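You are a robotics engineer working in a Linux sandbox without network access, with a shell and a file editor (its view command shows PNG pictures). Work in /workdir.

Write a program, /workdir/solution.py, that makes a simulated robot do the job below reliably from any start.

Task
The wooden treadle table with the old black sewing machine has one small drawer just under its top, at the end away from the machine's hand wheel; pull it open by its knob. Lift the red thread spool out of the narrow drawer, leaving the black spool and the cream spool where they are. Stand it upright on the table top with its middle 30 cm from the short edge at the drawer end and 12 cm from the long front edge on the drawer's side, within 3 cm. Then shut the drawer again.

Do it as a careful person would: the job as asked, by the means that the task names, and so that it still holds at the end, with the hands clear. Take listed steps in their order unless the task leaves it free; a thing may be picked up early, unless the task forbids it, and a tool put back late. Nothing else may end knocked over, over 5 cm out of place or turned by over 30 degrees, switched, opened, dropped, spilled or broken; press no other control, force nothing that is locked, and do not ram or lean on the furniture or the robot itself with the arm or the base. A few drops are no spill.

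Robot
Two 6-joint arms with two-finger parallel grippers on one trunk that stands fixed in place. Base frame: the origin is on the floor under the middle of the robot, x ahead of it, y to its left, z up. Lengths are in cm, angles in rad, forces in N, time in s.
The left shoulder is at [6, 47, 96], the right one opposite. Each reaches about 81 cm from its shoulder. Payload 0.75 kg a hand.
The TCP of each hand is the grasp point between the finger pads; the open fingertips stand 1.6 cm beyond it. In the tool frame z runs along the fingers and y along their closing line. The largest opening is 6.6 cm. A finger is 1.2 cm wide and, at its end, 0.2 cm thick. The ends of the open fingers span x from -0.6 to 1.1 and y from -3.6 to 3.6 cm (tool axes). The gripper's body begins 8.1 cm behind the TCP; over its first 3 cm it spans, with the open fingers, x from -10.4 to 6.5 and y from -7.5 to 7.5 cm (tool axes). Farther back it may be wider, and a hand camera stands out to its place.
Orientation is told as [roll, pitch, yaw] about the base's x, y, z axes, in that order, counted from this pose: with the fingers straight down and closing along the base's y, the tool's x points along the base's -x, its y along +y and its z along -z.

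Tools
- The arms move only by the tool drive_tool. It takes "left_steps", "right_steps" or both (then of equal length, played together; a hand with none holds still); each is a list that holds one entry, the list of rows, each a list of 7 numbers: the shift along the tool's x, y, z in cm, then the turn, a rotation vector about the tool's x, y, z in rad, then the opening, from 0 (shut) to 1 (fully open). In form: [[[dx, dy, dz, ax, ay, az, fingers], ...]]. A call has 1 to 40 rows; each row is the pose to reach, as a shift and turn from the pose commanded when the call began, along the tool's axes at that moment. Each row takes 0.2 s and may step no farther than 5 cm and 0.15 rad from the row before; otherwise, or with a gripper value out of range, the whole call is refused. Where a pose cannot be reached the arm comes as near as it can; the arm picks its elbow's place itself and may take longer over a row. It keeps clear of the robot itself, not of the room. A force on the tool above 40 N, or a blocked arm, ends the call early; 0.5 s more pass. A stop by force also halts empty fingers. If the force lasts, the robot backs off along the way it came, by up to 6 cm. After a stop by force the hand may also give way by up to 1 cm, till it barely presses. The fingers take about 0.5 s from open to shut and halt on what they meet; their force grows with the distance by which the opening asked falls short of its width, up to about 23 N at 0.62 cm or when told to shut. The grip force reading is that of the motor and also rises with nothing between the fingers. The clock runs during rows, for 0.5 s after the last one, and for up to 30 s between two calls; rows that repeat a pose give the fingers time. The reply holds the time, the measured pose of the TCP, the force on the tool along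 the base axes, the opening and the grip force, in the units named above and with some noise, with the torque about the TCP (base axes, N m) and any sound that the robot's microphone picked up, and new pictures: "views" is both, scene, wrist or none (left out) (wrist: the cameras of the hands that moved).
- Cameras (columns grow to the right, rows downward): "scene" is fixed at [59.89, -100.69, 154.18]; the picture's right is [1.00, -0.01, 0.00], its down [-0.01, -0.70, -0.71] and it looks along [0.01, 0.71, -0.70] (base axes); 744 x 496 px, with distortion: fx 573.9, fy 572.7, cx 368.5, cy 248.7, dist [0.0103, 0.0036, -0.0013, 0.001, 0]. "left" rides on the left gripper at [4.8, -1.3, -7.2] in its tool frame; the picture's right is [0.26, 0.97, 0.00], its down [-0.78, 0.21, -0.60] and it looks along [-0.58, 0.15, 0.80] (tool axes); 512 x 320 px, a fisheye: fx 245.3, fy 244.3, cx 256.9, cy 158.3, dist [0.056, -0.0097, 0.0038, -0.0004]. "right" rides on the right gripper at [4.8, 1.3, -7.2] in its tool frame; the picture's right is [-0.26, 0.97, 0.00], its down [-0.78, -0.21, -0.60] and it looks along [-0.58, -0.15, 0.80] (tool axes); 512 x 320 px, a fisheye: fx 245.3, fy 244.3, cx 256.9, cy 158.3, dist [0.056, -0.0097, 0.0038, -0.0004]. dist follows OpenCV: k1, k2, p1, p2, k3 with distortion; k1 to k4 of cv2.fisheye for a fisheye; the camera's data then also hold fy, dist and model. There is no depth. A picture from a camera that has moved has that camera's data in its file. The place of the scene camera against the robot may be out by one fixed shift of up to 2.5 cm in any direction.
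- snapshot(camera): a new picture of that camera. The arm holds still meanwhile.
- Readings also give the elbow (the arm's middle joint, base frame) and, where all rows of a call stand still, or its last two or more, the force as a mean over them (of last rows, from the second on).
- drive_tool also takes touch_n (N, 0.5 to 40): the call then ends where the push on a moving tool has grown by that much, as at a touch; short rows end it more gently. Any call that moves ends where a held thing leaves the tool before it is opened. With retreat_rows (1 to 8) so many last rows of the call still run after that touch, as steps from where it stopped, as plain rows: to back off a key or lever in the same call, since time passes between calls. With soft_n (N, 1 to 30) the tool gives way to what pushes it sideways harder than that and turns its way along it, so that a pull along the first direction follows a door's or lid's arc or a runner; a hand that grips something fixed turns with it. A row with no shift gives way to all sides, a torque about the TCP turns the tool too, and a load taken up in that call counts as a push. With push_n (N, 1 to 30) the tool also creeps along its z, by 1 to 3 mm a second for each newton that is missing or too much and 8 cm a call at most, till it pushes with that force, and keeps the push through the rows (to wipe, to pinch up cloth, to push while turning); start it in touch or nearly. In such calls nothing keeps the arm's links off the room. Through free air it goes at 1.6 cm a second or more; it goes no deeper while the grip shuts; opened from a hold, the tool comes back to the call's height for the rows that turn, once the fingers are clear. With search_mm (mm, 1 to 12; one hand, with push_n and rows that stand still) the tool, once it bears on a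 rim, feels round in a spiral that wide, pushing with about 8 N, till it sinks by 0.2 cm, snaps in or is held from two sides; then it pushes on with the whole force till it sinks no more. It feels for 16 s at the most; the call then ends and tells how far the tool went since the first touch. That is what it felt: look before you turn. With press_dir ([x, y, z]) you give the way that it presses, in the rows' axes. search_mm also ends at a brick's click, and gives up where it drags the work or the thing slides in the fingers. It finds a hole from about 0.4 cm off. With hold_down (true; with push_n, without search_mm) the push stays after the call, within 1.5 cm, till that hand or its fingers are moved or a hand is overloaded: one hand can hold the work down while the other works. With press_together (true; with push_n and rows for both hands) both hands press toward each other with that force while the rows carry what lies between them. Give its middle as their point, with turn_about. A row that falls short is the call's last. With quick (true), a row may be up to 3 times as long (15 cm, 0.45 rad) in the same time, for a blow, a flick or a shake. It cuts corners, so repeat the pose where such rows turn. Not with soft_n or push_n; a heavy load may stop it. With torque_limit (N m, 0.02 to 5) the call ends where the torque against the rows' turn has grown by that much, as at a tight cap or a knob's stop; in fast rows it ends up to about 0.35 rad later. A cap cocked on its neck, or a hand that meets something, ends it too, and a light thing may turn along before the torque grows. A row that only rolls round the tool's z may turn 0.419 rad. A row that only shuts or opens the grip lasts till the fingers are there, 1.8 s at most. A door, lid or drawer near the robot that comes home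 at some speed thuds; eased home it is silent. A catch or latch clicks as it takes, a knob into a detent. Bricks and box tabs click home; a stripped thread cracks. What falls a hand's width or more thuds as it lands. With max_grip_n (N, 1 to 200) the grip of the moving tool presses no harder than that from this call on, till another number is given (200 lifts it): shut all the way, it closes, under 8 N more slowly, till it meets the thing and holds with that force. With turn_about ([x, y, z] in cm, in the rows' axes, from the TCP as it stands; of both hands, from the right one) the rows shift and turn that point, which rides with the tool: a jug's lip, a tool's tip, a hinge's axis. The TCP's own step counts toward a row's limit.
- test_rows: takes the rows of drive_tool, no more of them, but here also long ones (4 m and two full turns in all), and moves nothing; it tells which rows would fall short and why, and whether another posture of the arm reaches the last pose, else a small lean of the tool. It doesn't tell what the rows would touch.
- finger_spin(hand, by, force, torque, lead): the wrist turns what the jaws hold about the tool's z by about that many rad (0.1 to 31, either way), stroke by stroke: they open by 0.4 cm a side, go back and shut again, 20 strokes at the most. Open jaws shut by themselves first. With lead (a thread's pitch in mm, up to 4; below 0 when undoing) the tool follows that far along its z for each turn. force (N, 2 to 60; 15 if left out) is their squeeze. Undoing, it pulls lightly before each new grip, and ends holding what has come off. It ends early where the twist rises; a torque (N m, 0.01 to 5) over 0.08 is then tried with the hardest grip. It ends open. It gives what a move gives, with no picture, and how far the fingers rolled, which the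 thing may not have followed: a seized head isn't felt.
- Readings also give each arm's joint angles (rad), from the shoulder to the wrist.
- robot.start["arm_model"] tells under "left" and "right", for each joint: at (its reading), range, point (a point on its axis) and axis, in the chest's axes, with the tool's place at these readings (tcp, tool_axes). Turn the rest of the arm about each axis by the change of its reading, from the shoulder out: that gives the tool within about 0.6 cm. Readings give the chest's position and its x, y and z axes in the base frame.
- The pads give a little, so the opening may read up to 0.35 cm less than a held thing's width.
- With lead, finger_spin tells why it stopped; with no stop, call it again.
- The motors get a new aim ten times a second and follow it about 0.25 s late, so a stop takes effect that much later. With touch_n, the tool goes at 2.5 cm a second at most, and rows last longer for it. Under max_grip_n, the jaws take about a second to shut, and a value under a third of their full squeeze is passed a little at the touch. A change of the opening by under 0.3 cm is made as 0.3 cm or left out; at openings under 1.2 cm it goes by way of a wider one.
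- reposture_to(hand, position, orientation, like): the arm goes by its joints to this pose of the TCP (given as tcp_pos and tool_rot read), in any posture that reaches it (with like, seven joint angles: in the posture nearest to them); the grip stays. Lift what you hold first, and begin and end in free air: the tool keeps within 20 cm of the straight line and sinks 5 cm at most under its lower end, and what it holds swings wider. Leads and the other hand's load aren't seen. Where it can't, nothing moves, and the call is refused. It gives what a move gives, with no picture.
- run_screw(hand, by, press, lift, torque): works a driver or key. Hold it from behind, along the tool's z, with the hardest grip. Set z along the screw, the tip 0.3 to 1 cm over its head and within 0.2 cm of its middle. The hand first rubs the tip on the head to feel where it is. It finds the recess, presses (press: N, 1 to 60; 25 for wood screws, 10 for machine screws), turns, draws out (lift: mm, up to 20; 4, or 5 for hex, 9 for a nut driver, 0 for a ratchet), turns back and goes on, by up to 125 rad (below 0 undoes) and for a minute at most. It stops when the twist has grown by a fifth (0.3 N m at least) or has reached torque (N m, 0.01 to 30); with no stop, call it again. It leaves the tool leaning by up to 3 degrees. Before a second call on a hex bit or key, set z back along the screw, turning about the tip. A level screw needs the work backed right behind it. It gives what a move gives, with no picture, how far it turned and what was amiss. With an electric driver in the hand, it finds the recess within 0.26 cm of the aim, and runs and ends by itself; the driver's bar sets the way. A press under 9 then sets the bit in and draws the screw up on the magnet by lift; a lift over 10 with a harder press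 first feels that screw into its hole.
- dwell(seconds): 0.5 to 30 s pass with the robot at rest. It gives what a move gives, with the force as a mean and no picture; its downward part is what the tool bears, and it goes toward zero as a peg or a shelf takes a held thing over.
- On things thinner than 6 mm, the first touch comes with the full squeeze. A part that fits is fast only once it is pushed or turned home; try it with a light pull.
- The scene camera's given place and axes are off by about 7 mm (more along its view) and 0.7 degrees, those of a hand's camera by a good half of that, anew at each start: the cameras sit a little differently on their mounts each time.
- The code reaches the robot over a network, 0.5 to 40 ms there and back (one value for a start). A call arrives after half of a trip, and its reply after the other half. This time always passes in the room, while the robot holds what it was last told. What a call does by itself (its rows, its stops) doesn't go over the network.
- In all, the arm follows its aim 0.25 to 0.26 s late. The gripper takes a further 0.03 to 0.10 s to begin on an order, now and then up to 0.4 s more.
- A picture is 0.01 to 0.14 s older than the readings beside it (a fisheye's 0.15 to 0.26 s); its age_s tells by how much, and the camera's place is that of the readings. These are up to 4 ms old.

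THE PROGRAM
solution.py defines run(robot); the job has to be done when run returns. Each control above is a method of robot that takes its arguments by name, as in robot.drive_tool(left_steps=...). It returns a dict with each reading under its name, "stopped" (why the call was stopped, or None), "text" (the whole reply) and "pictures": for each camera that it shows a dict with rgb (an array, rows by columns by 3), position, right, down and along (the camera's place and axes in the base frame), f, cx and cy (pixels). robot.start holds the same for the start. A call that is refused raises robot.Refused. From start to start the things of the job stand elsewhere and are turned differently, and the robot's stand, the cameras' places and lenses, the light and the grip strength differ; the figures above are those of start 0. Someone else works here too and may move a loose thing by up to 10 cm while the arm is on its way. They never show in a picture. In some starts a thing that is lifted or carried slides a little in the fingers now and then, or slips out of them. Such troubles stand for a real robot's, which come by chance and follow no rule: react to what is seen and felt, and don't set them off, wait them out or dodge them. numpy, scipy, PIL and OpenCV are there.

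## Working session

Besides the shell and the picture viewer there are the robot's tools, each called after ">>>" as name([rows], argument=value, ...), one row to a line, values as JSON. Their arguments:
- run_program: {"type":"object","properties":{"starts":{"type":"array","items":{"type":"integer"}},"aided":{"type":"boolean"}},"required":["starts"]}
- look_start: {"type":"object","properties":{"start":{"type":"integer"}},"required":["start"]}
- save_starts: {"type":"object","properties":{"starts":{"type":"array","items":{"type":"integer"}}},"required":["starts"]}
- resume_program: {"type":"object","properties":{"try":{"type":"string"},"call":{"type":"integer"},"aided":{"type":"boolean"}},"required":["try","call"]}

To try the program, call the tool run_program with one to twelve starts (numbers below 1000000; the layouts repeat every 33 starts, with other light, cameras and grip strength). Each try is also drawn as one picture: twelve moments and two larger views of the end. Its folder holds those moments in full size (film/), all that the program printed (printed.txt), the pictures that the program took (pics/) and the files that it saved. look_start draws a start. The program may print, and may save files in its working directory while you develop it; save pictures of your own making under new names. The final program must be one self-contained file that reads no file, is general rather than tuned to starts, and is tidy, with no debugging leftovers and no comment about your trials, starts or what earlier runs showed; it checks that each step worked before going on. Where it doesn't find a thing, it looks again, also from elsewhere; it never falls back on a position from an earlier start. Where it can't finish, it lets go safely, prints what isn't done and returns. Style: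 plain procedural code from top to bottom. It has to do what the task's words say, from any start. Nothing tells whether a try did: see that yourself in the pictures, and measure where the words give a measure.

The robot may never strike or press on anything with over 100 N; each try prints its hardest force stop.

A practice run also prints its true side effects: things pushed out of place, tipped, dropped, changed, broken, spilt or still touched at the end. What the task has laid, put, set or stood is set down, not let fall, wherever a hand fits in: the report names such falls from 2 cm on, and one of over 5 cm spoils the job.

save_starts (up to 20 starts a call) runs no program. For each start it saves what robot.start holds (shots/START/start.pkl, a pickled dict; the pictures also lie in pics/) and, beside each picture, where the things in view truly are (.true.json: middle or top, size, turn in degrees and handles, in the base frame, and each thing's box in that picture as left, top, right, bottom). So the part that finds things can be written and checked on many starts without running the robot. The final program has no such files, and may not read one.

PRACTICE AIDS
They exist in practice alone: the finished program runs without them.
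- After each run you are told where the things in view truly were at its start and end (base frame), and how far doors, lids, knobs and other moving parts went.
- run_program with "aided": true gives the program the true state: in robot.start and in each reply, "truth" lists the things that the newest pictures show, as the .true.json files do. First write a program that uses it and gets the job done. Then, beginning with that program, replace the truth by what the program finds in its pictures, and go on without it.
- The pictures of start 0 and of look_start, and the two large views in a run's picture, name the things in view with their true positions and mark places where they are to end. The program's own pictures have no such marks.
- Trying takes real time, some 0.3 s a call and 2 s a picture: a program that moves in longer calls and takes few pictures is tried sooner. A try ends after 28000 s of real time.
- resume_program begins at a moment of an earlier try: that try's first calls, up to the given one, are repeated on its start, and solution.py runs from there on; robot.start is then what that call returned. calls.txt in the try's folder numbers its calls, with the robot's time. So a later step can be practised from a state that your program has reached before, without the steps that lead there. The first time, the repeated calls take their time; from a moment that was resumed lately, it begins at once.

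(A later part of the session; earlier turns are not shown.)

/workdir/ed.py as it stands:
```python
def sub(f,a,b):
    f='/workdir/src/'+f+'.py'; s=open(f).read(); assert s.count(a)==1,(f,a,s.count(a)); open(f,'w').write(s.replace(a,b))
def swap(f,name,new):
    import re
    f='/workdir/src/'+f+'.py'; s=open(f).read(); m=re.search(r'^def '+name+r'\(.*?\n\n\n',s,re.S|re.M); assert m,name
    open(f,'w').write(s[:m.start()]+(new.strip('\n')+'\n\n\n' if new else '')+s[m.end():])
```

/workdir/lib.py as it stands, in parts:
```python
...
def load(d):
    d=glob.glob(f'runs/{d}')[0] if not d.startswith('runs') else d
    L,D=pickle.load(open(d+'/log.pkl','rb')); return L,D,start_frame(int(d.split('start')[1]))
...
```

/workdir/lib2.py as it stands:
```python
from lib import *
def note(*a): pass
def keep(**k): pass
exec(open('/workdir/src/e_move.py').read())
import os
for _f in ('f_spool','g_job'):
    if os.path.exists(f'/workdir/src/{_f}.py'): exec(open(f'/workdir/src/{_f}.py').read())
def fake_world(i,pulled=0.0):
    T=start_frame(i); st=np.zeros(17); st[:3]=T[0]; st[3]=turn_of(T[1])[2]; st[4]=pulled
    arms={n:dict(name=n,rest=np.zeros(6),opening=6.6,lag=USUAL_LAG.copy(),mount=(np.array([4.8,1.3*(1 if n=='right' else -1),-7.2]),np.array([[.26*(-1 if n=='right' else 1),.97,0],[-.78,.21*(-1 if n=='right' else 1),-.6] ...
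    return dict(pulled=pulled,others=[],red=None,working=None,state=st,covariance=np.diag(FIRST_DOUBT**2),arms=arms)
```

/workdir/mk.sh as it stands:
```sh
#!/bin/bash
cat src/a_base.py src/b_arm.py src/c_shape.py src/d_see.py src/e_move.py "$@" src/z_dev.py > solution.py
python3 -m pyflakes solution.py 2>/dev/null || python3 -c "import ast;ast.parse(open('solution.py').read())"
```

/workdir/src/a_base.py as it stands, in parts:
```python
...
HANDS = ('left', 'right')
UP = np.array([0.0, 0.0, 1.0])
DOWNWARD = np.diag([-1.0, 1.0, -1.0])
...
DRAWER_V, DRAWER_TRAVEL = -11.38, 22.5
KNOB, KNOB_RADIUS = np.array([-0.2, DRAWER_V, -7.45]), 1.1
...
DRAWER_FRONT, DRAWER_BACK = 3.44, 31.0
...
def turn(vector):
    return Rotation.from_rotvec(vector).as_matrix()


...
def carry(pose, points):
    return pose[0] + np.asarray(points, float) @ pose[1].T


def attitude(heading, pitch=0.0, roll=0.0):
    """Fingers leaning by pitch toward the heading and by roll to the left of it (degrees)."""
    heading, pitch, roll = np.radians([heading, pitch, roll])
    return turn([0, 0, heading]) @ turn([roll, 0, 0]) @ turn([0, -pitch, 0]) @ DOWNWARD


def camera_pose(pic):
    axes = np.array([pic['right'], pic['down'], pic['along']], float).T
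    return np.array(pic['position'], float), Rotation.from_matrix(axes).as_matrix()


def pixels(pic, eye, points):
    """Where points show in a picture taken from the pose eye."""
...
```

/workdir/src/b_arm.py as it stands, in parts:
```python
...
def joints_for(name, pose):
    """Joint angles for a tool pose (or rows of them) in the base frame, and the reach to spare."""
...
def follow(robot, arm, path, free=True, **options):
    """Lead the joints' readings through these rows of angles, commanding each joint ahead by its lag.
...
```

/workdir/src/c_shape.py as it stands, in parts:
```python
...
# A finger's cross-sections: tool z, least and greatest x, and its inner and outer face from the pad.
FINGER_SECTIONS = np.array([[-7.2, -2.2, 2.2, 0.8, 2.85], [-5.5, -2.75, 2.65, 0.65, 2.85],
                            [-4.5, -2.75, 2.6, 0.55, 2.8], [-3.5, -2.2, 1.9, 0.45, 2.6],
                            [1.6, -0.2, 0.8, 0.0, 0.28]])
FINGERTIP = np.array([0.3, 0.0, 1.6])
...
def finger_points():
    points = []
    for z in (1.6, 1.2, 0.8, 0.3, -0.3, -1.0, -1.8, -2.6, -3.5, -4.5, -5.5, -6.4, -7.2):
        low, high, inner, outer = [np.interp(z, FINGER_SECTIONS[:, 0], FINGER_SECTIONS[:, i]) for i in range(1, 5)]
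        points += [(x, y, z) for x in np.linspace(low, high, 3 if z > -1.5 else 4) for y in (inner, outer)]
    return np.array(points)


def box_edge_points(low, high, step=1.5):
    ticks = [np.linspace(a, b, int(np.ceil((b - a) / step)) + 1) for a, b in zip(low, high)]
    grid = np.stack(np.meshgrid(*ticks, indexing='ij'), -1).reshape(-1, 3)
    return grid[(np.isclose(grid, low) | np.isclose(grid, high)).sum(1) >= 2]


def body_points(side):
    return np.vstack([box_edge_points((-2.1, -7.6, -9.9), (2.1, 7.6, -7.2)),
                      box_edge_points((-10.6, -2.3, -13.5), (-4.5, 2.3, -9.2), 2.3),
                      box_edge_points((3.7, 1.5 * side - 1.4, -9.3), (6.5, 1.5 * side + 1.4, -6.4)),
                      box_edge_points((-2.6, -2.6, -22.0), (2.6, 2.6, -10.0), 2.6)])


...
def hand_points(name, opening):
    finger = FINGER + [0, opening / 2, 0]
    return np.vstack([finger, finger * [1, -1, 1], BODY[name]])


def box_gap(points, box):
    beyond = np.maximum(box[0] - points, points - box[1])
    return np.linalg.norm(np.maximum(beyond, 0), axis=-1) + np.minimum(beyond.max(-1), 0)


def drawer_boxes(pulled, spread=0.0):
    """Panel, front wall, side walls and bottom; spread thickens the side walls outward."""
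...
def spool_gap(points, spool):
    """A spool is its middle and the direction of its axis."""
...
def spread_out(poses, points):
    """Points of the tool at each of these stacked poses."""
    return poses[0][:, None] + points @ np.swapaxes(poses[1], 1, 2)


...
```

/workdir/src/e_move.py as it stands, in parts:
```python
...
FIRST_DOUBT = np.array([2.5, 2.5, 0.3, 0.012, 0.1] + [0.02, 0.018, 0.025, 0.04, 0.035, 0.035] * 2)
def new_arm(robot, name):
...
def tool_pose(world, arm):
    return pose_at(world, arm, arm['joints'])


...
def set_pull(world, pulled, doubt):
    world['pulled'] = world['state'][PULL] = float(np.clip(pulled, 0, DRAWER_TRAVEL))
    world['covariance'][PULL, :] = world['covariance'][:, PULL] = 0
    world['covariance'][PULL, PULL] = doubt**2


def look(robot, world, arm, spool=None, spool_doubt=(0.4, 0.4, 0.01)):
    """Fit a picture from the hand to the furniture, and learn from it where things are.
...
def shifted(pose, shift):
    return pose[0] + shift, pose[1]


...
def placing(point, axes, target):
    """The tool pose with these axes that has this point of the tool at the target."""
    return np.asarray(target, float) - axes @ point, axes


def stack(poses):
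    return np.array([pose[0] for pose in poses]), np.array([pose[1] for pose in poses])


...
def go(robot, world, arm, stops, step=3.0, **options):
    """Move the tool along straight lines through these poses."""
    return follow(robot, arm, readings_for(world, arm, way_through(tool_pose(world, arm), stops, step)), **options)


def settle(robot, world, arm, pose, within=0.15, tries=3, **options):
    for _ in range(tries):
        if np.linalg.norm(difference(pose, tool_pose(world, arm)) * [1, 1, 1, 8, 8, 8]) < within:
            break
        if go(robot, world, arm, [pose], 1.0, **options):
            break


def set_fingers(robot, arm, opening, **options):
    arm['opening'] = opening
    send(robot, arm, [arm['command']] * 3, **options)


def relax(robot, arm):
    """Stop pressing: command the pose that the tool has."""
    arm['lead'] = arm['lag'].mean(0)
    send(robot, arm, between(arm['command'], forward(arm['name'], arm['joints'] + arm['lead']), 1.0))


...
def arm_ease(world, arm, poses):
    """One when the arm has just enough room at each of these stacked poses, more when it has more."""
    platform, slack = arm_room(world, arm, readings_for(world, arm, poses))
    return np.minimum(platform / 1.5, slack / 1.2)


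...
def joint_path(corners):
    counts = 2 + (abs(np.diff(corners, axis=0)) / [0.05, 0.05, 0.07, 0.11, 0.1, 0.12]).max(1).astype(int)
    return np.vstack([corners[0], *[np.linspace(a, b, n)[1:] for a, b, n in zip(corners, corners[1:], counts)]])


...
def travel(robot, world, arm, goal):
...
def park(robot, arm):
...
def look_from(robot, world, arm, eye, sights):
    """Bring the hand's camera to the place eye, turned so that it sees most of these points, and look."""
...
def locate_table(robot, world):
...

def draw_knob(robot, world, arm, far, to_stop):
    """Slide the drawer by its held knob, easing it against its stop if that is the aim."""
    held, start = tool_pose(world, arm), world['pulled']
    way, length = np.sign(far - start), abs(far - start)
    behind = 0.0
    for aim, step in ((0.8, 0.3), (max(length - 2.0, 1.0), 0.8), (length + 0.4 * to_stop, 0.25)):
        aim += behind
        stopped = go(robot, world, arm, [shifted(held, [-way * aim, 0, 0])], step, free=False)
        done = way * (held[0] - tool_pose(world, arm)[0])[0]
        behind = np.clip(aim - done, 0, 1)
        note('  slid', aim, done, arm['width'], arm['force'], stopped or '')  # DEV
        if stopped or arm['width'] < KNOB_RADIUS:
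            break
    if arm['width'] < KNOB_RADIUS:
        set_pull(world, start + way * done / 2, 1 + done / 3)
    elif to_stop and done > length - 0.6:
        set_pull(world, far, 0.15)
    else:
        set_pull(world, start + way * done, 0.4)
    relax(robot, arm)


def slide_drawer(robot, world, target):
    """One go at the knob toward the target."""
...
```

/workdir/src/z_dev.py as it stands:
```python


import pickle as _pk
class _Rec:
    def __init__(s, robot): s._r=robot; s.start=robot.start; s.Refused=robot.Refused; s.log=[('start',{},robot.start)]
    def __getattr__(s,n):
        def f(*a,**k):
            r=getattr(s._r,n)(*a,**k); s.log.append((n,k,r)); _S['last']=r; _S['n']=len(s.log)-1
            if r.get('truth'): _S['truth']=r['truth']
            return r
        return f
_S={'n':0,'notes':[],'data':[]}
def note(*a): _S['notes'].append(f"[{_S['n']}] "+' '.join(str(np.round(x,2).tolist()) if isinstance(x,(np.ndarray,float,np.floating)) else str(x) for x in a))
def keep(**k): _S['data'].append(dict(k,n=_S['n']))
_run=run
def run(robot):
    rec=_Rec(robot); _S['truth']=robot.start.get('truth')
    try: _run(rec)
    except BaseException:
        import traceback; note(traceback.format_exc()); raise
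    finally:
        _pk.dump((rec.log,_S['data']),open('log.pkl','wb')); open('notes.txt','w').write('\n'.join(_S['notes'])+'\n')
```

```bash
cd /workdir && cat > p5.py <<'E'
from ed import *
swap('e_move','draw_knob','''
def draw_knob(robot, world, arm, far, to_stop):
    """Slide the drawer by its held knob; the last bit goes in small steps, till it is there or meets its stop."""
    held, start = tool_pose(world, arm), world['pulled']
    way, length = np.sign(far - start), abs(far - start)
    aim, done, resting = 0.0, 0.0, False
    while done < length + (0.6 if to_stop else -0.3) and not resting:
        near = length - done < 1.8
        before, aim = done, aim + (0.8 if aim == 0 else 0.3 if near else length - done - 1.2)
        stopped = go(robot, world, arm, [shifted(held, [-way * aim, 0, 0])], 0.3 if near or aim < 1 else 0.8, free=False)
        done = way * (held[0] - tool_pose(world, arm)[0])[0]
        note('  slid', aim, done, arm['width'], arm['force'], (stopped or '')[:60])  # DEV
        resting = stopped or arm['width'] < KNOB_RADIUS or (aim > 1.2 and done - before < 0.12)
    if arm['width'] < KNOB_RADIUS:
        set_pull(world, start + way * done / 2, 1 + done / 3)
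    elif to_stop and resting and done > length - 1.2:
        set_pull(world, far, 0.15)
    else:
        set_pull(world, start + way * done, 0.4)
    relax(robot, arm)
''')
E
python3 p5.py; cat > dev_pre.py <<'E'
def true_frame():
    return _S['T']
def true_spools(robot, arm, cams=None):
    r = robot.snapshot(camera=cams or arm['name'])
    T = true_frame()
    return [((np.array(t['centre']) - T[0]) @ T[1], t['yaw'], t['tilt']) for t in r['truth'] if 'spool' in t['name']]
def opened(robot):
    top = [t for t in robot.start['truth'] if t['name'] == 'treadle table top'][0]
    Rt = turn(np.radians(top['yaw'] + 90) * UP); _S['T'] = np.array(top['top']) + Rt @ [-22, 38, 0], Rt
    world = {'pulled': 0.0, 'others': [], 'red': None, 'working': None,
             'state': np.zeros(len(FIRST_DOUBT)), 'covariance': np.diag(FIRST_DOUBT**2)}
    world['arms'] = {name: new_arm(robot, name) for name in HANDS}
    locate_table(robot, world)
    for _ in range(5):
        if world["pulled"] < 22: slide_drawer(robot, world, DRAWER_TRAVEL)
    arm = world['arms'][world['working']]
    front = DRAWER_FRONT - world['pulled']
    def floor(a, b): return [(u, DRAWER_V + v, w) for u in np.linspace(a, b, 5) for v in (-3, 0, 3) for w in (-8.5, -4.3)]
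    best = []
    for eye, sights in (((-18, DRAWER_V + 3, 12), floor(front + 3, 1) + [(0, -5, 0), (0, -18, 0)]), ((-13, DRAWER_V, 3.5), floor(-7, 7))):
        look_from(robot, world, arm, eye, sights)
        best = max(best, true_spools(robot, arm), key=len)
    return world, arm, best
E
cat > e5.py <<'E'
def run(robot):
    world, arm, sp = opened(robot)
    def red():
        s = true_spools(robot, arm, 'scene') + true_spools(robot, arm)
        return min(s, key=lambda q: np.linalg.norm(q[0] - sp[0][0]))
    c = sp[0][0]
    axes = attitude(0)
    travel(robot, world, arm, placing(FINGERTIP, axes, c + [0, 0, 5.5])); look(robot, world, arm)
    set_fingers(robot, arm, 0.0)
    # top drags
    for e, way in ((1.2, 1), (1.2, -1), (0.0, 1)):
        c = red()[0]
        p = np.array([c[0] - way * e, c[1], -4.3])
        go(robot, world, arm, [placing(FINGERTIP, axes, p + [0, 0, 1.0])], 1.0); settle(robot, world, arm, placing(FINGERTIP, axes, p + [0, 0, 0.4]), 0.1)
        go(robot, world, arm, [placing(FINGERTIP, axes, p + [0, 0, -0.2])], 0.2, free=False)
        note('pressed', carry(tool_pose(world, arm), FINGERTIP) - p, arm['force'], *red())
        for d in (0.5, 1.0, 1.5):
            go(robot, world, arm, [placing(FINGERTIP, axes, p + [way * d, 0, -0.2])], 0.2, free=False)
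            note('drag', e, carry(tool_pose(world, arm), FINGERTIP) - p, arm['force'], *red())
        go(robot, world, arm, [shifted(tool_pose(world, arm), 1.5 * UP)], 0.4)
        note('after', *red())
    # side pushes with the fingertips at these heights
    for h, way in ((4.4, -1), (3.4, 1), (2.4, -1)):
        c = red()[0]
        axes = attitude(0, 22 if way > 0 else -14)
        p = np.array([c[0] - way * 2.1, c[1], -9.3 + h])
        go(robot, world, arm, [placing(FINGERTIP, axes, [p[0] - way * 0.4, p[1], -3.0]), placing(FINGERTIP, axes, p - [way * 0.4, 0, 0])], 0.7)
        for d in (0.4, 0.8, 1.2):
            go(robot, world, arm, [placing(FINGERTIP, axes, p + [way * d, 0, 0])], 0.2, free=False)
            note('push', h, carry(tool_pose(world, arm), FINGERTIP) - p, *red())
        go(robot, world, arm, [placing(FINGERTIP, axes, p), placing(FINGERTIP, axes, [p[0], p[1], -3.0])], 0.5)
        note('after', *red())
E
./mk.sh dev_pre.py e5.py
```

```text
(no output)
```

>>> run_program(starts=[27], aided=true)

```text
start 27: the program ran to its end; ended at 160 s after 164 calls; force stops 1, the hardest at 40 N; side effects: old spool is still touched; old spool was dragged, not carried; picture: runs/018_start27/film.png
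truly, at the start (base frame, cm): treadle table drawer middle [59.1, 5.8, 68.4], slid to 0.0 (shut 0.0, open 22.5); treadle table top top [75.5, -16.5, 76.0], turned -70.0 degrees
truly, at the end (base frame, cm): treadle table drawer middle [38.1, -1.8, 68.4], slid to 22.44 (shut 0.0, open 22.5); thread spool middle [32.6, -2.9, 69.2], turned -89.0 degrees; treadle table top top [75.5, -16.5, 76.0], turned -70.0 degrees; thread spool middle [39.5, -4.2, 69.2], turned -90.0 degrees; thread spool middle [50.2, 0.3, 69.2], turned -90.0 degrees
truly, parts that move: treadle table drawer slides from 0 (shut) to 225 (open) mm: 0 at the start, 0 to 225 on the way, 224.4 at the end
```

```bash
cd /workdir && cut -c1-160 runs/018_start27/notes.txt | grep -v "look\|path\|vantage\|slide plan"
```

```text
[13] at knob [-0.09, -0.04, -0.25, -0.0, 0.0, 0.0]
[14] knob 1.95 [-0.13, 0.08, -0.24, 0.0, 0.0, -0.0]
[15]   slid 0.8 0.58 1.93 [13.8, 21.3, -5.1] 
[16]   slid 11.48 11.18 1.92 [11.6, 17.7, -7.3] 
[17]   slid 11.78 11.41 1.9 [12.2, 15.9, -8.0] 
[18]   slid 12.08 11.8 1.9 [11.5, 17.1, -9.2] 
[19]   slid 12.38 12.21 1.9 [10.6, 16.6, -10.1] 
[29] at knob [0.05, -0.11, -0.01, -0.01, 0.0, 0.0]
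[30] knob 2.11 [0.14, -0.02, 0.14, -0.0, 0.0, 0.0]
[31]   slid 0.8 0.32 2.11 [14.1, 14.0, -19.5] 
[32]   slid 9.4 8.82 2.11 [11.3, 13.7, -22.0] 
[33]   slid 9.7 9.09 2.11 [11.4, 12.6, -19.8] 
[34]   slid 10.0 9.27 2.11 [11.1, 12.0, -18.1] 
[35]   slid 10.3 9.66 2.11 [10.8, 12.0, -19.0] 
[36]   slid 10.6 9.81 2.11 [11.1, 11.5, -18.9] 
[37]   slid 10.9 10.23 2.11 [12.0, 10.1, -15.4] 
[38]   slid 11.2 10.27 2.11 [15.1, 16.2, -24.7] 
[44] SHORT ["row 17 (row 17: the arm would meet the robot's body; short by 0.9 cm and 0.07 rad)"]
[45] TRAVEL STOPPED row 17 (row 17: the arm would meet the robot's body; short by 0.9 cm and 0.07 rad)
[63] pressed [0.22, 0.03, 0.25] [-2.3, -4.3, 10.6] [-13.7, -10.96, -6.8] -85.0 0
[66] drag 1.2 [0.33, 0.12, 0.2] [-13.2, -17.7, 11.6] [-13.7, -10.96, -6.8] -85.0 0
[69] drag 1.2 [0.68, 0.2, 0.26] [-14.3, -18.0, 11.3] [-13.7, -10.96, -6.8] -85.0 0
[72] drag 1.2 [1.38, 0.34, 0.29] [-13.1, -16.2, 10.4] [-13.58, -10.9, -6.8] -85.0 2
[75] after [-13.7, -10.96, -6.8] -85.0 0
[84] pressed [0.02, 0.08, 0.25] [-10.9, -17.2, 8.9] [-13.67, -10.86, -6.8] -85.0 0
[87] drag 1.2 [-0.24, 0.19, 0.3] [10.5, 15.3, -5.8] [-13.7, -10.96, -6.8] -85.0 0
[90] drag 1.2 [-0.63, 0.22, 0.27] [11.7, 15.5, -6.9] [-13.7, -10.96, -6.8] -85.0 0
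[93] drag 1.2 [-1.15, 0.16, 0.27] [13.1, 18.9, -6.1] [-13.7, -10.96, -6.8] -85.0 1
[96] after [-13.7, -10.96, -6.8] -85.0 0
[103] pressed [0.14, 0.12, 0.26] [-8.2, -14.9, 11.7] [-13.67, -10.86, -6.8] -85.0 1
[106] drag 0.0 [0.49, 0.19, 0.26] [-11.3, -16.4, 9.4] [-13.58, -10.9, -6.7] -85.0 3
[109] drag 0.0 [1.04, 0.27, 0.34] [-12.0, -17.1, 8.8] [-13.23, -10.81, -6.6] -85.0 8
[112] drag 0.0 [1.65, 0.24, 0.44] [-12.6, -16.3, 9.3] [-12.91, -10.82, -6.5] -85.0 15
[115] after [-13.52, -11.03, -6.8] -88.0 0
[121] push 4.4 [-0.38, -0.05, 0.06] [-13.61, -10.99, -6.8] -88.0 1
[124] push 4.4 [-0.69, 0.05, 0.14] [-13.8, -10.92, -6.7] -88.0 4
[127] push 4.4 [-1.2, -0.07, 0.11] [-14.11, -10.91, -6.5] -88.0 12
[130] after [-13.7, -10.96, -6.8] -88.0 0
[136] push 3.4 [0.65, 1.17, 1.62] [-12.52, -10.33, -6.8] -90.0 0
[139] push 3.4 [0.82, 0.18, -0.2] [-12.46, -10.45, -6.8] -85.0 0
[142] push 3.4 [1.13, 0.02, -0.29] [-12.17, -10.56, -6.8] -84.0 0
[145] after [-12.17, -10.56, -6.8] -84.0 0
[148] SHORT ['row 12 (row 12: joint 2 at its end (1 is at the shoulder); short by 0.8 cm and 0.0 rad)']
[150] SHORT ['row 1 (row 1: joint 2 at its end (1 is at the shoulder); short by 0.9 cm and 0.017 rad)']
[153] push 2.4 [-1.03, -0.56, 0.87] [-12.88, -10.73, -6.8] -92.0 0
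[154] SHORT ['row 2 (row 2: joint 2 at its end (1 is at the shoulder); short by 0.4 cm and 0.017 rad)']
[157] push 2.4 [-1.72, -0.1, -0.14] [-13.66, -10.55, -6.8] -89.0 0
[160] push 2.4 [-1.06, -0.01, -0.35] [-13.66, -10.55, -6.8] -89.0 0
[161] SHORT ['row 1 (row 1: joint 2 at its end (1 is at the shoulder); short by 1.0 cm and 0.017 rad)']
[164] after [-13.66, -10.55, -6.8] -89.0 0
```

```bash
cd /workdir && cat > e6.py <<'E'
def run(robot):
    arms = {name: new_arm(robot, name) for name in HANDS}
    def to(name, pose):
        a = arms[name]; j = joints_for(name, pose)[0]
        print(follow(robot, a, joint_path(np.array([a['joints'], j]))[1:]))
    park(robot, arms['left']); park(robot, arms['right'])
    axes = attitude(90, 50)
    to('left', (np.array([35, 18, 108.]), attitude(-90)))
    to('right', (np.array([35, -1, 112.]) - axes @ arms['right']['mount'][0], axes))
    for h, p in ((-90, 0), (0, 0), (-45, 0), (90, 0), (-90, 60)):
        to('left', (np.array([35, 18 - p / 10, 106.]), attitude(h, p)))
        pic = robot.snapshot(camera='right')['pictures']['right']
        keep(kind='hand', pose=arms['left']['read'], pic=pic)
E
./mk.sh e6.py
```

```text
(no output)
```

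>>> run_program(starts=[20])

```text
start 20: the program ran to its end; ended at 36 s after 16 calls; force stops 0; side effects: none; picture: runs/019_start20/film.png
truly, at the start (base frame, cm): treadle table drawer middle [67.2, -51.8, 68.4], slid to 0.0 (shut 0.0, open 22.5); treadle table top top [62.9, -79.2, 76.0], turned -115.0 degrees
truly, at the end (base frame, cm): treadle table drawer middle [67.2, -51.8, 68.4], slid to 0.0 (shut 0.0, open 22.5); treadle table top top [62.9, -79.2, 76.0], turned -115.0 degrees
truly, parts that move: treadle table drawer slides from 0 (shut) to 225 (open) mm: 0 at the start, 0 to 0 on the way, 0 at the end
None
None
None
None
None
None
None
```

```bash
cd /workdir && cat > q4.py <<'E'
from lib2 import *
L,D,T=load('019_start20'); ims=[]
for k in D:
    pic=k['pic']; S=3
    im=cv2.resize(pic['rgb'][...,::-1],None,fx=S,fy=S,interpolation=cv2.INTER_CUBIC); im=(255*(im/255.)**.55).astype('u1')
    c=pixels(pic,camera_pose(pic),carry(k['pose'],[0,0,-6]))*S
    x0=int(np.clip(c[0]-370,0,512*S-740)); y0=int(np.clip(c[1]-330,0,320*S-660))
    ims.append(im[y0:y0+660,x0:x0+740])
ims.append(ims[0]*0)
cv2.imwrite('z.png',np.vstack([np.hstack(ims[:3]),np.hstack(ims[3:])]))
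E
python3 q4.py
```

```text
(no output)
```

View /workdir/z.png

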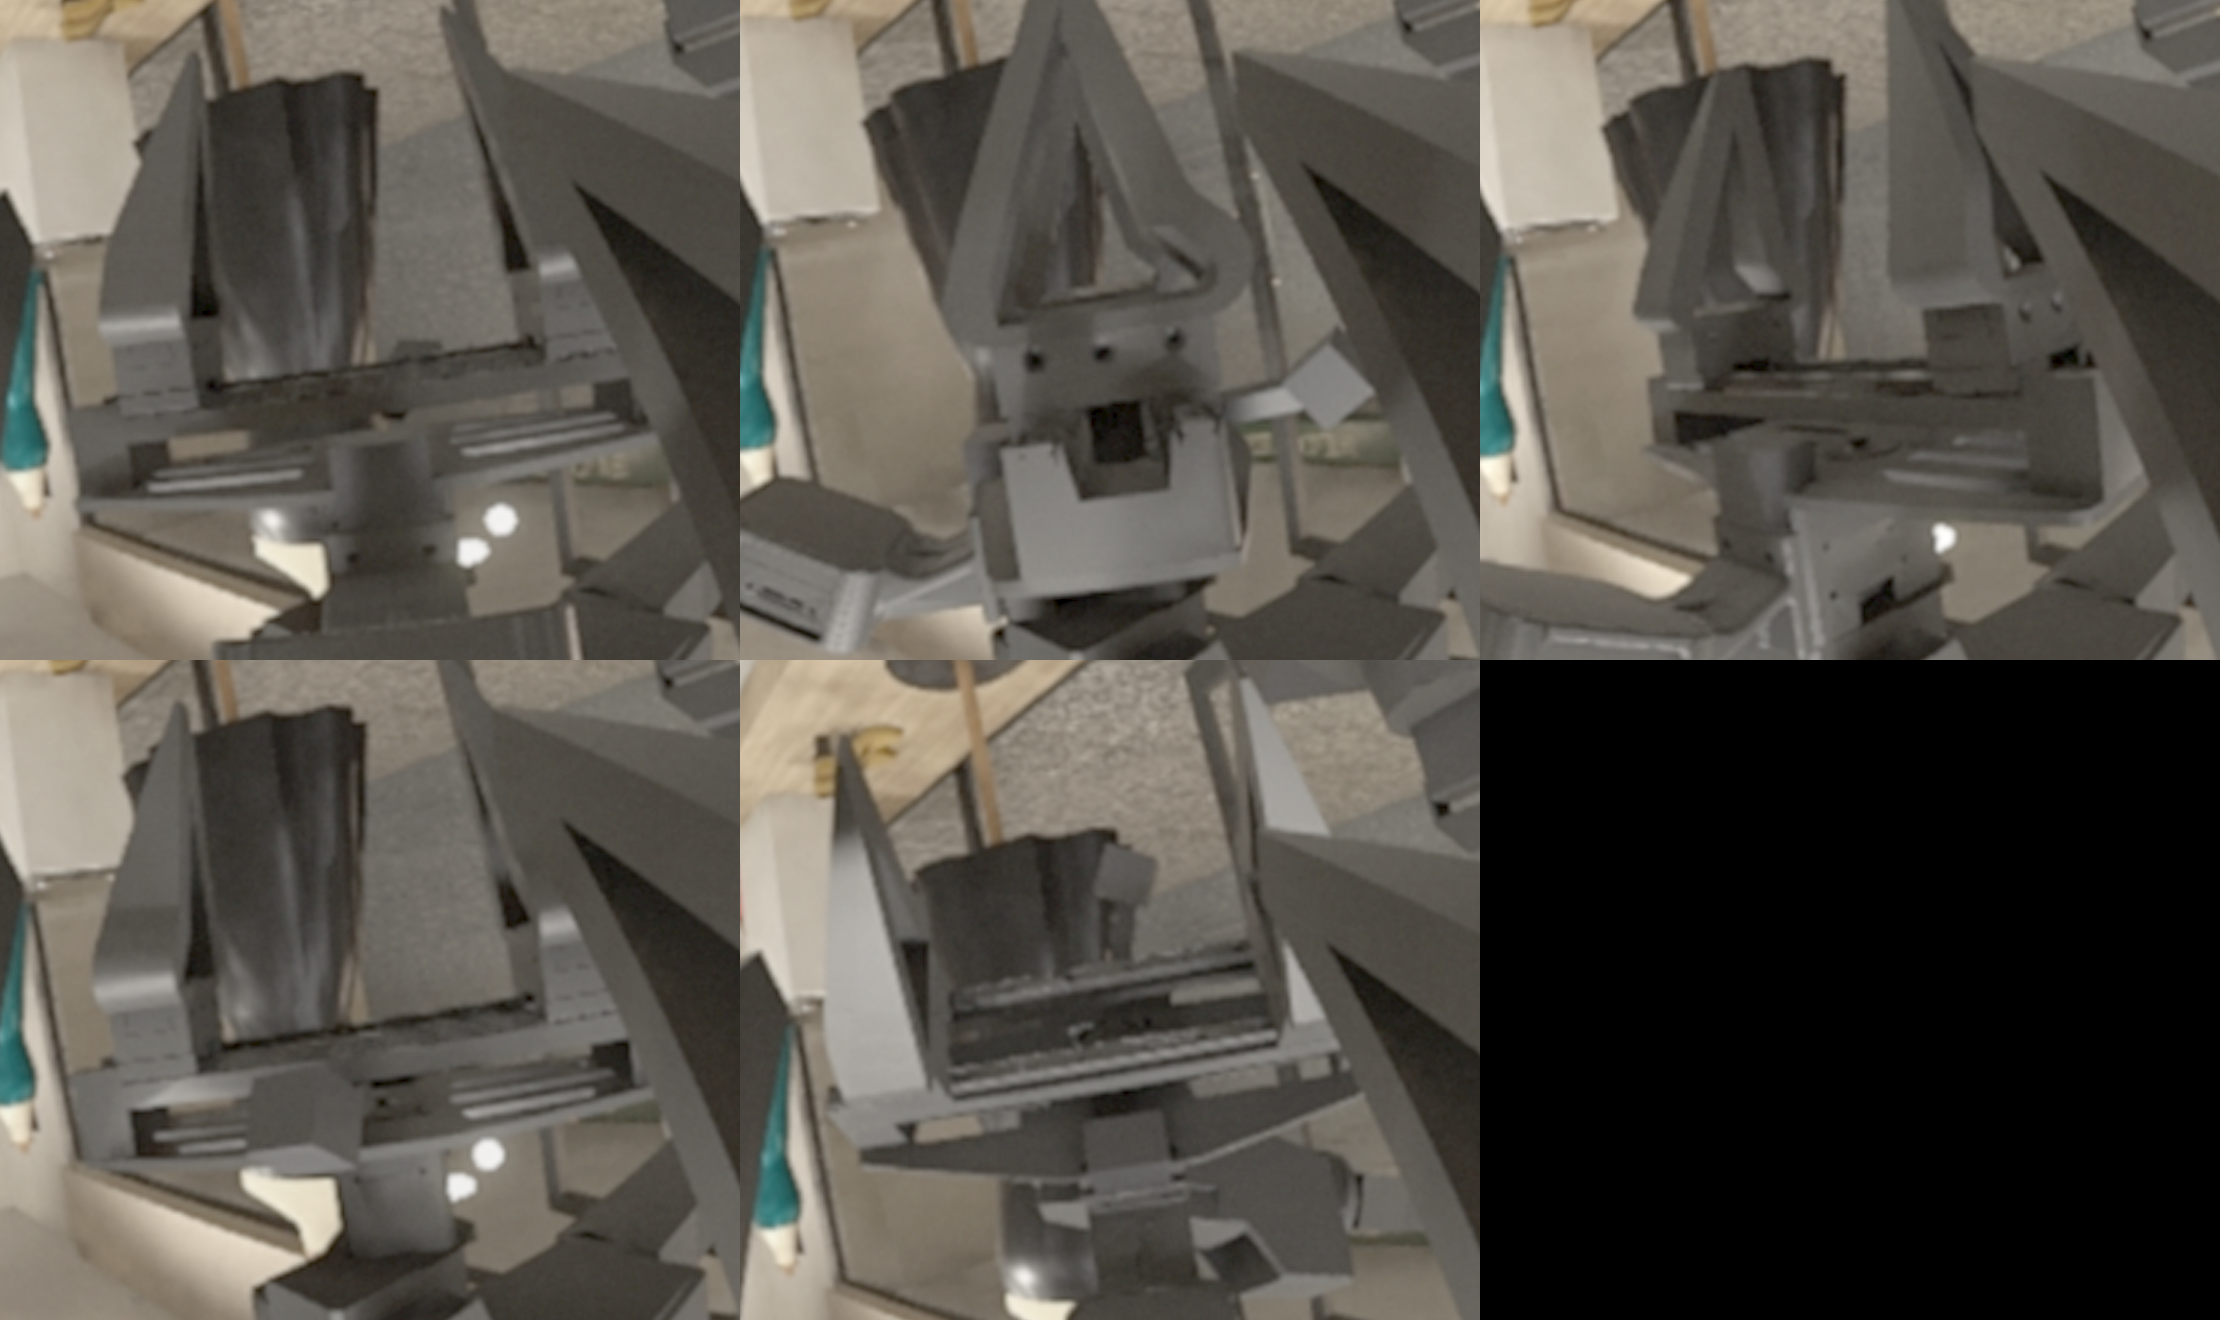

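```bash
cd /workdir && cat > p6.py <<'E'
from ed import *
sub('c_shape',"""FINGER_SECTIONS = np.array([[-7.2, -2.2, 2.2, 0.8, 2.85], [-5.5, -2.75, 2.65, 0.65, 2.85],
                            [-4.5, -2.75, 2.6, 0.55, 2.8], [-3.5, -2.2, 1.9, 0.45, 2.6],
                            [1.6, -0.2, 0.8, 0.0, 0.28]])""",
"""FINGER_SECTIONS = np.array([[-8.1, -2.2, 2.2, 0.8, 2.8], [-6.2, -2.2, 2.2, 0.75, 2.8], [-5.5, -2.75, 2.65, 0.65, 2.85],
                            [-4.5, -2.6, 2.6, 0.55, 2.8], [-3.5, -2.2, 1.9, 0.45, 2.6], [1.6, -0.2, 0.8, 0.0, 0.28]])""")
sub('c_shape',"""    for z in (1.6, 1.2, 0.8, 0.3, -0.3, -1.0, -1.8, -2.6, -3.5, -4.5, -5.5, -6.4, -7.2):
""","""    for z in np.r_[np.arange(1.6, -6, -0.45), -6.6, -7.3, -8.1]:
""")
sub('c_shape',"""box_edge_points((-2.1, -7.6, -9.9), (2.1, 7.6, -7.2)),""","""box_edge_points((-2.3, -7.55, -11.0), (2.3, 7.55, -8.1)),""")
sub('c_shape',"""box_edge_points((3.7, 1.5 * side - 1.4, -9.3), (6.5, 1.5 * side + 1.4, -6.4)),""","""box_edge_points((4.1, 1.5 * side - 1.1, -9.1), (6.5, 1.5 * side + 1.1, -6.6)),""")
E
python3 p6.py; cat > q5.py <<'E'
from lib2 import *
S=pickle.load(open('survey.pkl','rb'))
def att(h,p,s): 
    h,p,s=[np.radians(np.atleast_1d(a)) for a in (h,p,s)]
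    return Rotation.from_euler('ZY',np.stack([h,-p],-1)).as_matrix()@DOWNWARD@Rotation.from_euler('z',s[:,None]).as_matrix()
def gaps(w,pts):
    top=np.array([[0.6,-76,-1.5],[44,-.5,-.5]])
    g=[box_gap(pts,top).min(-1)-.5,np.min([box_gap(pts,b).min(-1) for b in drawer_boxes(22.5,2)],0),np.min([spool_gap(pts,s).min(-1) for s in w['others']],0)]
    return np.array(g)
def search(f,x0,sd,n=300,it=10,seed=0):
    rng=np.random.default_rng(seed); x0=np.array(x0,float); sd=np.array(sd,float); best=(-99,x0)
    for i in range(it):
        X=best[1]+rng.normal(size=(n,len(x0)))*sd*0.7**i; X[0]=best[1]; m=f(X); j=np.argmax(m); best=(m[j],X[j])
    return best
def fpt(z,xs,outer,fs):
    lo,hi,inn,out=[np.interp(z,FINGER_SECTIONS[:,0],FINGER_SECTIONS[:,i]) for i in range(1,5)]
    return np.array([lo+(hi-lo)*xs,fs*(3.3+(out if outer else inn)),z])
if __name__=='__main__':
  for i in (1,0,8,17,28,23,16,12,4,22):
    s=S[i]; w=fake_world(i,22.5); w['others']=[(p,UP) for p in s['spools'][1:]]; red=s['spools'][0]; name='right' if s['arm']=='right' else 'left'
    pts=hand_points(name,6.6); side=np.sign(red[1]-DRAWER_V); wall=np.array([red[0],DRAWER_V+side*2.97,red[2]])
    for depth in (0.6,1.5):
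      out=[]
      for spin in (90,-90):
        R0=att(0,62,spin)[0]; fs=-np.sign(R0[2,1]); xs=float(R0[1,0]*side>0); K=fpt(1.1,xs,True,fs)
        def f(X,detail=False):
            R=att(*X.T); m=[]
            for c,du in ((red,0),(wall,0),(wall,-2)):
                P=spread_out((c+[du,-side*1.6,2.5-depth]-R@K,R),pts); g=gaps(w,P)
                m.append(np.vstack([g,spool_gap(P,(c+[du/2,0,0],UP)).min(-1)*3+1.0]))
            m=np.min(m,0)
            return m if detail else m.min(0)+0.02*m.mean(0)
        b=max((search(f,(0,62,s0),(15,8,20),100,8) for s0 in (spin,spin*.6,spin*1.4)),key=lambda b:b[0])
        out.append('%s %s ease %.1f'%(np.round(b[1]),f(b[1][None],True)[:,0],arm_ease(w,w['arms'][name],(wall+[0,-side*1.6,2.5-depth]-att(*b[1])@K,att(*b[1])))[0]))
      print(i,name[0],np.round(red[:2]-[0,DRAWER_V],1),depth,*out,sep=' | ')
E
time python3 q5.py
```

```text
1 | r | [ 1.2 -2.9] | 0.6 | [ 12.  57. 111.] [0.47 0.47 0.46 0.66] ease 1.9 | [ 17.  56. -73.] [0.47 0.47 0.46 0.71] ease 1.3
1 | r | [ 1.2 -2.9] | 1.5 | [12. 55. 89.] [-0.32 -0.25 -0.31 -0.26] ease 1.6 | [ 16.  66. -62.] [-0.26  0.09 -0.26 -0.17] ease 1.7
0 | r | [1.3 2.3] | 0.6 | [-13.  61.  71.] [0.77 0.81 0.78 0.77] ease -0.1 | [  -6.   59. -107.] [0.76 0.91 0.77 0.75] ease 1.2
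0 | r | [1.3 2.3] | 1.5 | [-15.  63.  74.] [0.07 0.04 0.04 0.05] ease 0.2 | [  -5.   60. -102.] [0.   0.87 0.   0.  ] ease 1.1
8 | l | [2.7 1.1] | 0.6 | [-18.  53.  83.] [0.47 0.48 0.47 0.57] ease 0.1 | [ -8.  53. -96.] [0.45 0.68 0.44 0.58] ease 0.8
8 | l | [2.7 1.1] | 1.5 | [-21.  58.  72.] [-0.31 -0.22 -0.32 -0.23] ease -0.2 | [ -2.  54. -93.] [-0.36  0.75 -0.36  0.13] ease 1.6
17 | r | [2.9 1.5] | 0.6 | [-17.  54.  83.] [0.49 0.49 0.48 0.59] ease -2.8 | [ -2.  53. -91.] [0.47 1.05 0.46 0.67] ease -0.9
17 | r | [2.9 1.5] | 1.5 | [-19.  58.  71.] [-0.32 -0.18 -0.31 -0.16] ease -3.2 | [ -7.  55. -99.] [-0.31  0.48 -0.31 -0.08] ease -2.2
28 | r | [ 2.9 -1.8] | 0.6 | [-18.  63. 108.] [0.33 0.33 0.33 0.44] ease 0.7 | [-12.  64. -72.] [0.32 0.33 0.33 0.51] ease 1.1
28 | r | [ 2.9 -1.8] | 1.5 | [-15.  60. 104.] [-0.04 -0.05 -0.04  0.43] ease 0.7 | [ -9.  63. -70.] [-0.02 -0.02 -0.    0.48] ease 1.0
23 | l | [ 4.3 -2.1] | 0.6 | [ 0. 66. 68.] [0.37 0.35 0.39 0.5 ] ease 2.2 | [   7.   63. -111.] [0.35 0.34 0.34 0.56] ease 2.1
23 | l | [ 4.3 -2.1] | 1.5 | [ 3. 64. 80.] [0.09 0.09 0.09 0.47] ease 1.8 | [ 13.  58. -90.] [-0.05 -0.04  0.01  0.35] ease 1.5
16 | r | [5.2 2.5] | 0.6 | [17. 61. 96.] [0.09 0.11 0.11 0.96] ease 1.2 | [   9.   73. -117.] [-0.06 -0.05 -0.05  0.38] ease 0.4
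16 | r | [5.2 2.5] | 1.5 | [14. 61. 79.] [0.06 0.06 0.2  0.65] ease 1.1 | [  20.   60. -104.] [-0.02 -0.02  0.05  0.51] ease 0.9
12 | r | [5.9 2.9] | 0.6 | [-4. 68. 98.] [0.53 0.51 0.51 0.76] ease 0.2 | [ -4.  70. -90.] [0.9  0.46 0.46 0.63] ease -0.1
12 | r | [5.9 2.9] | 1.5 | [-5. 69. 95.] [0.53 0.45 0.44 0.77] ease -0.2 | [ -4.  80. -90.] [1.12 0.46 0.45 0.47] ease -1.2
4 | l | [5.9 2.9] | 0.6 | [-6. 77. 93.] [0.51 0.37 0.37 0.76] ease 1.3 | [ -4.  66. -92.] [0.5  0.48 0.51 0.64] ease 2.1
4 | l | [5.9 2.9] | 1.5 | [-6. 79. 91.] [0.39 0.36 0.36 0.76] ease 0.8 | [ -3.  70. -87.] [0.62 0.39 0.39 0.4 ] ease 1.5
22 | r | [6.3 2.1] | 0.6 | [-18.  63.  81.] [-0.17 -0.16 -0.17  0.6 ] ease -1.9 | [ -13.   67. -108.] [-0.12 -0.05 -0.12  0.61] ease -1.7
22 | r | [6.3 2.1] | 1.5 | [-18.  60.  68.] [-0.4   0.09 -0.39 -0.18] ease -3.3 | [ -11.   62. -117.] [-0.36  0.16 -0.37 -0.35] ease -2.1
real	1m15.247s
user	1m7.167s
sys	0m8.225s
```

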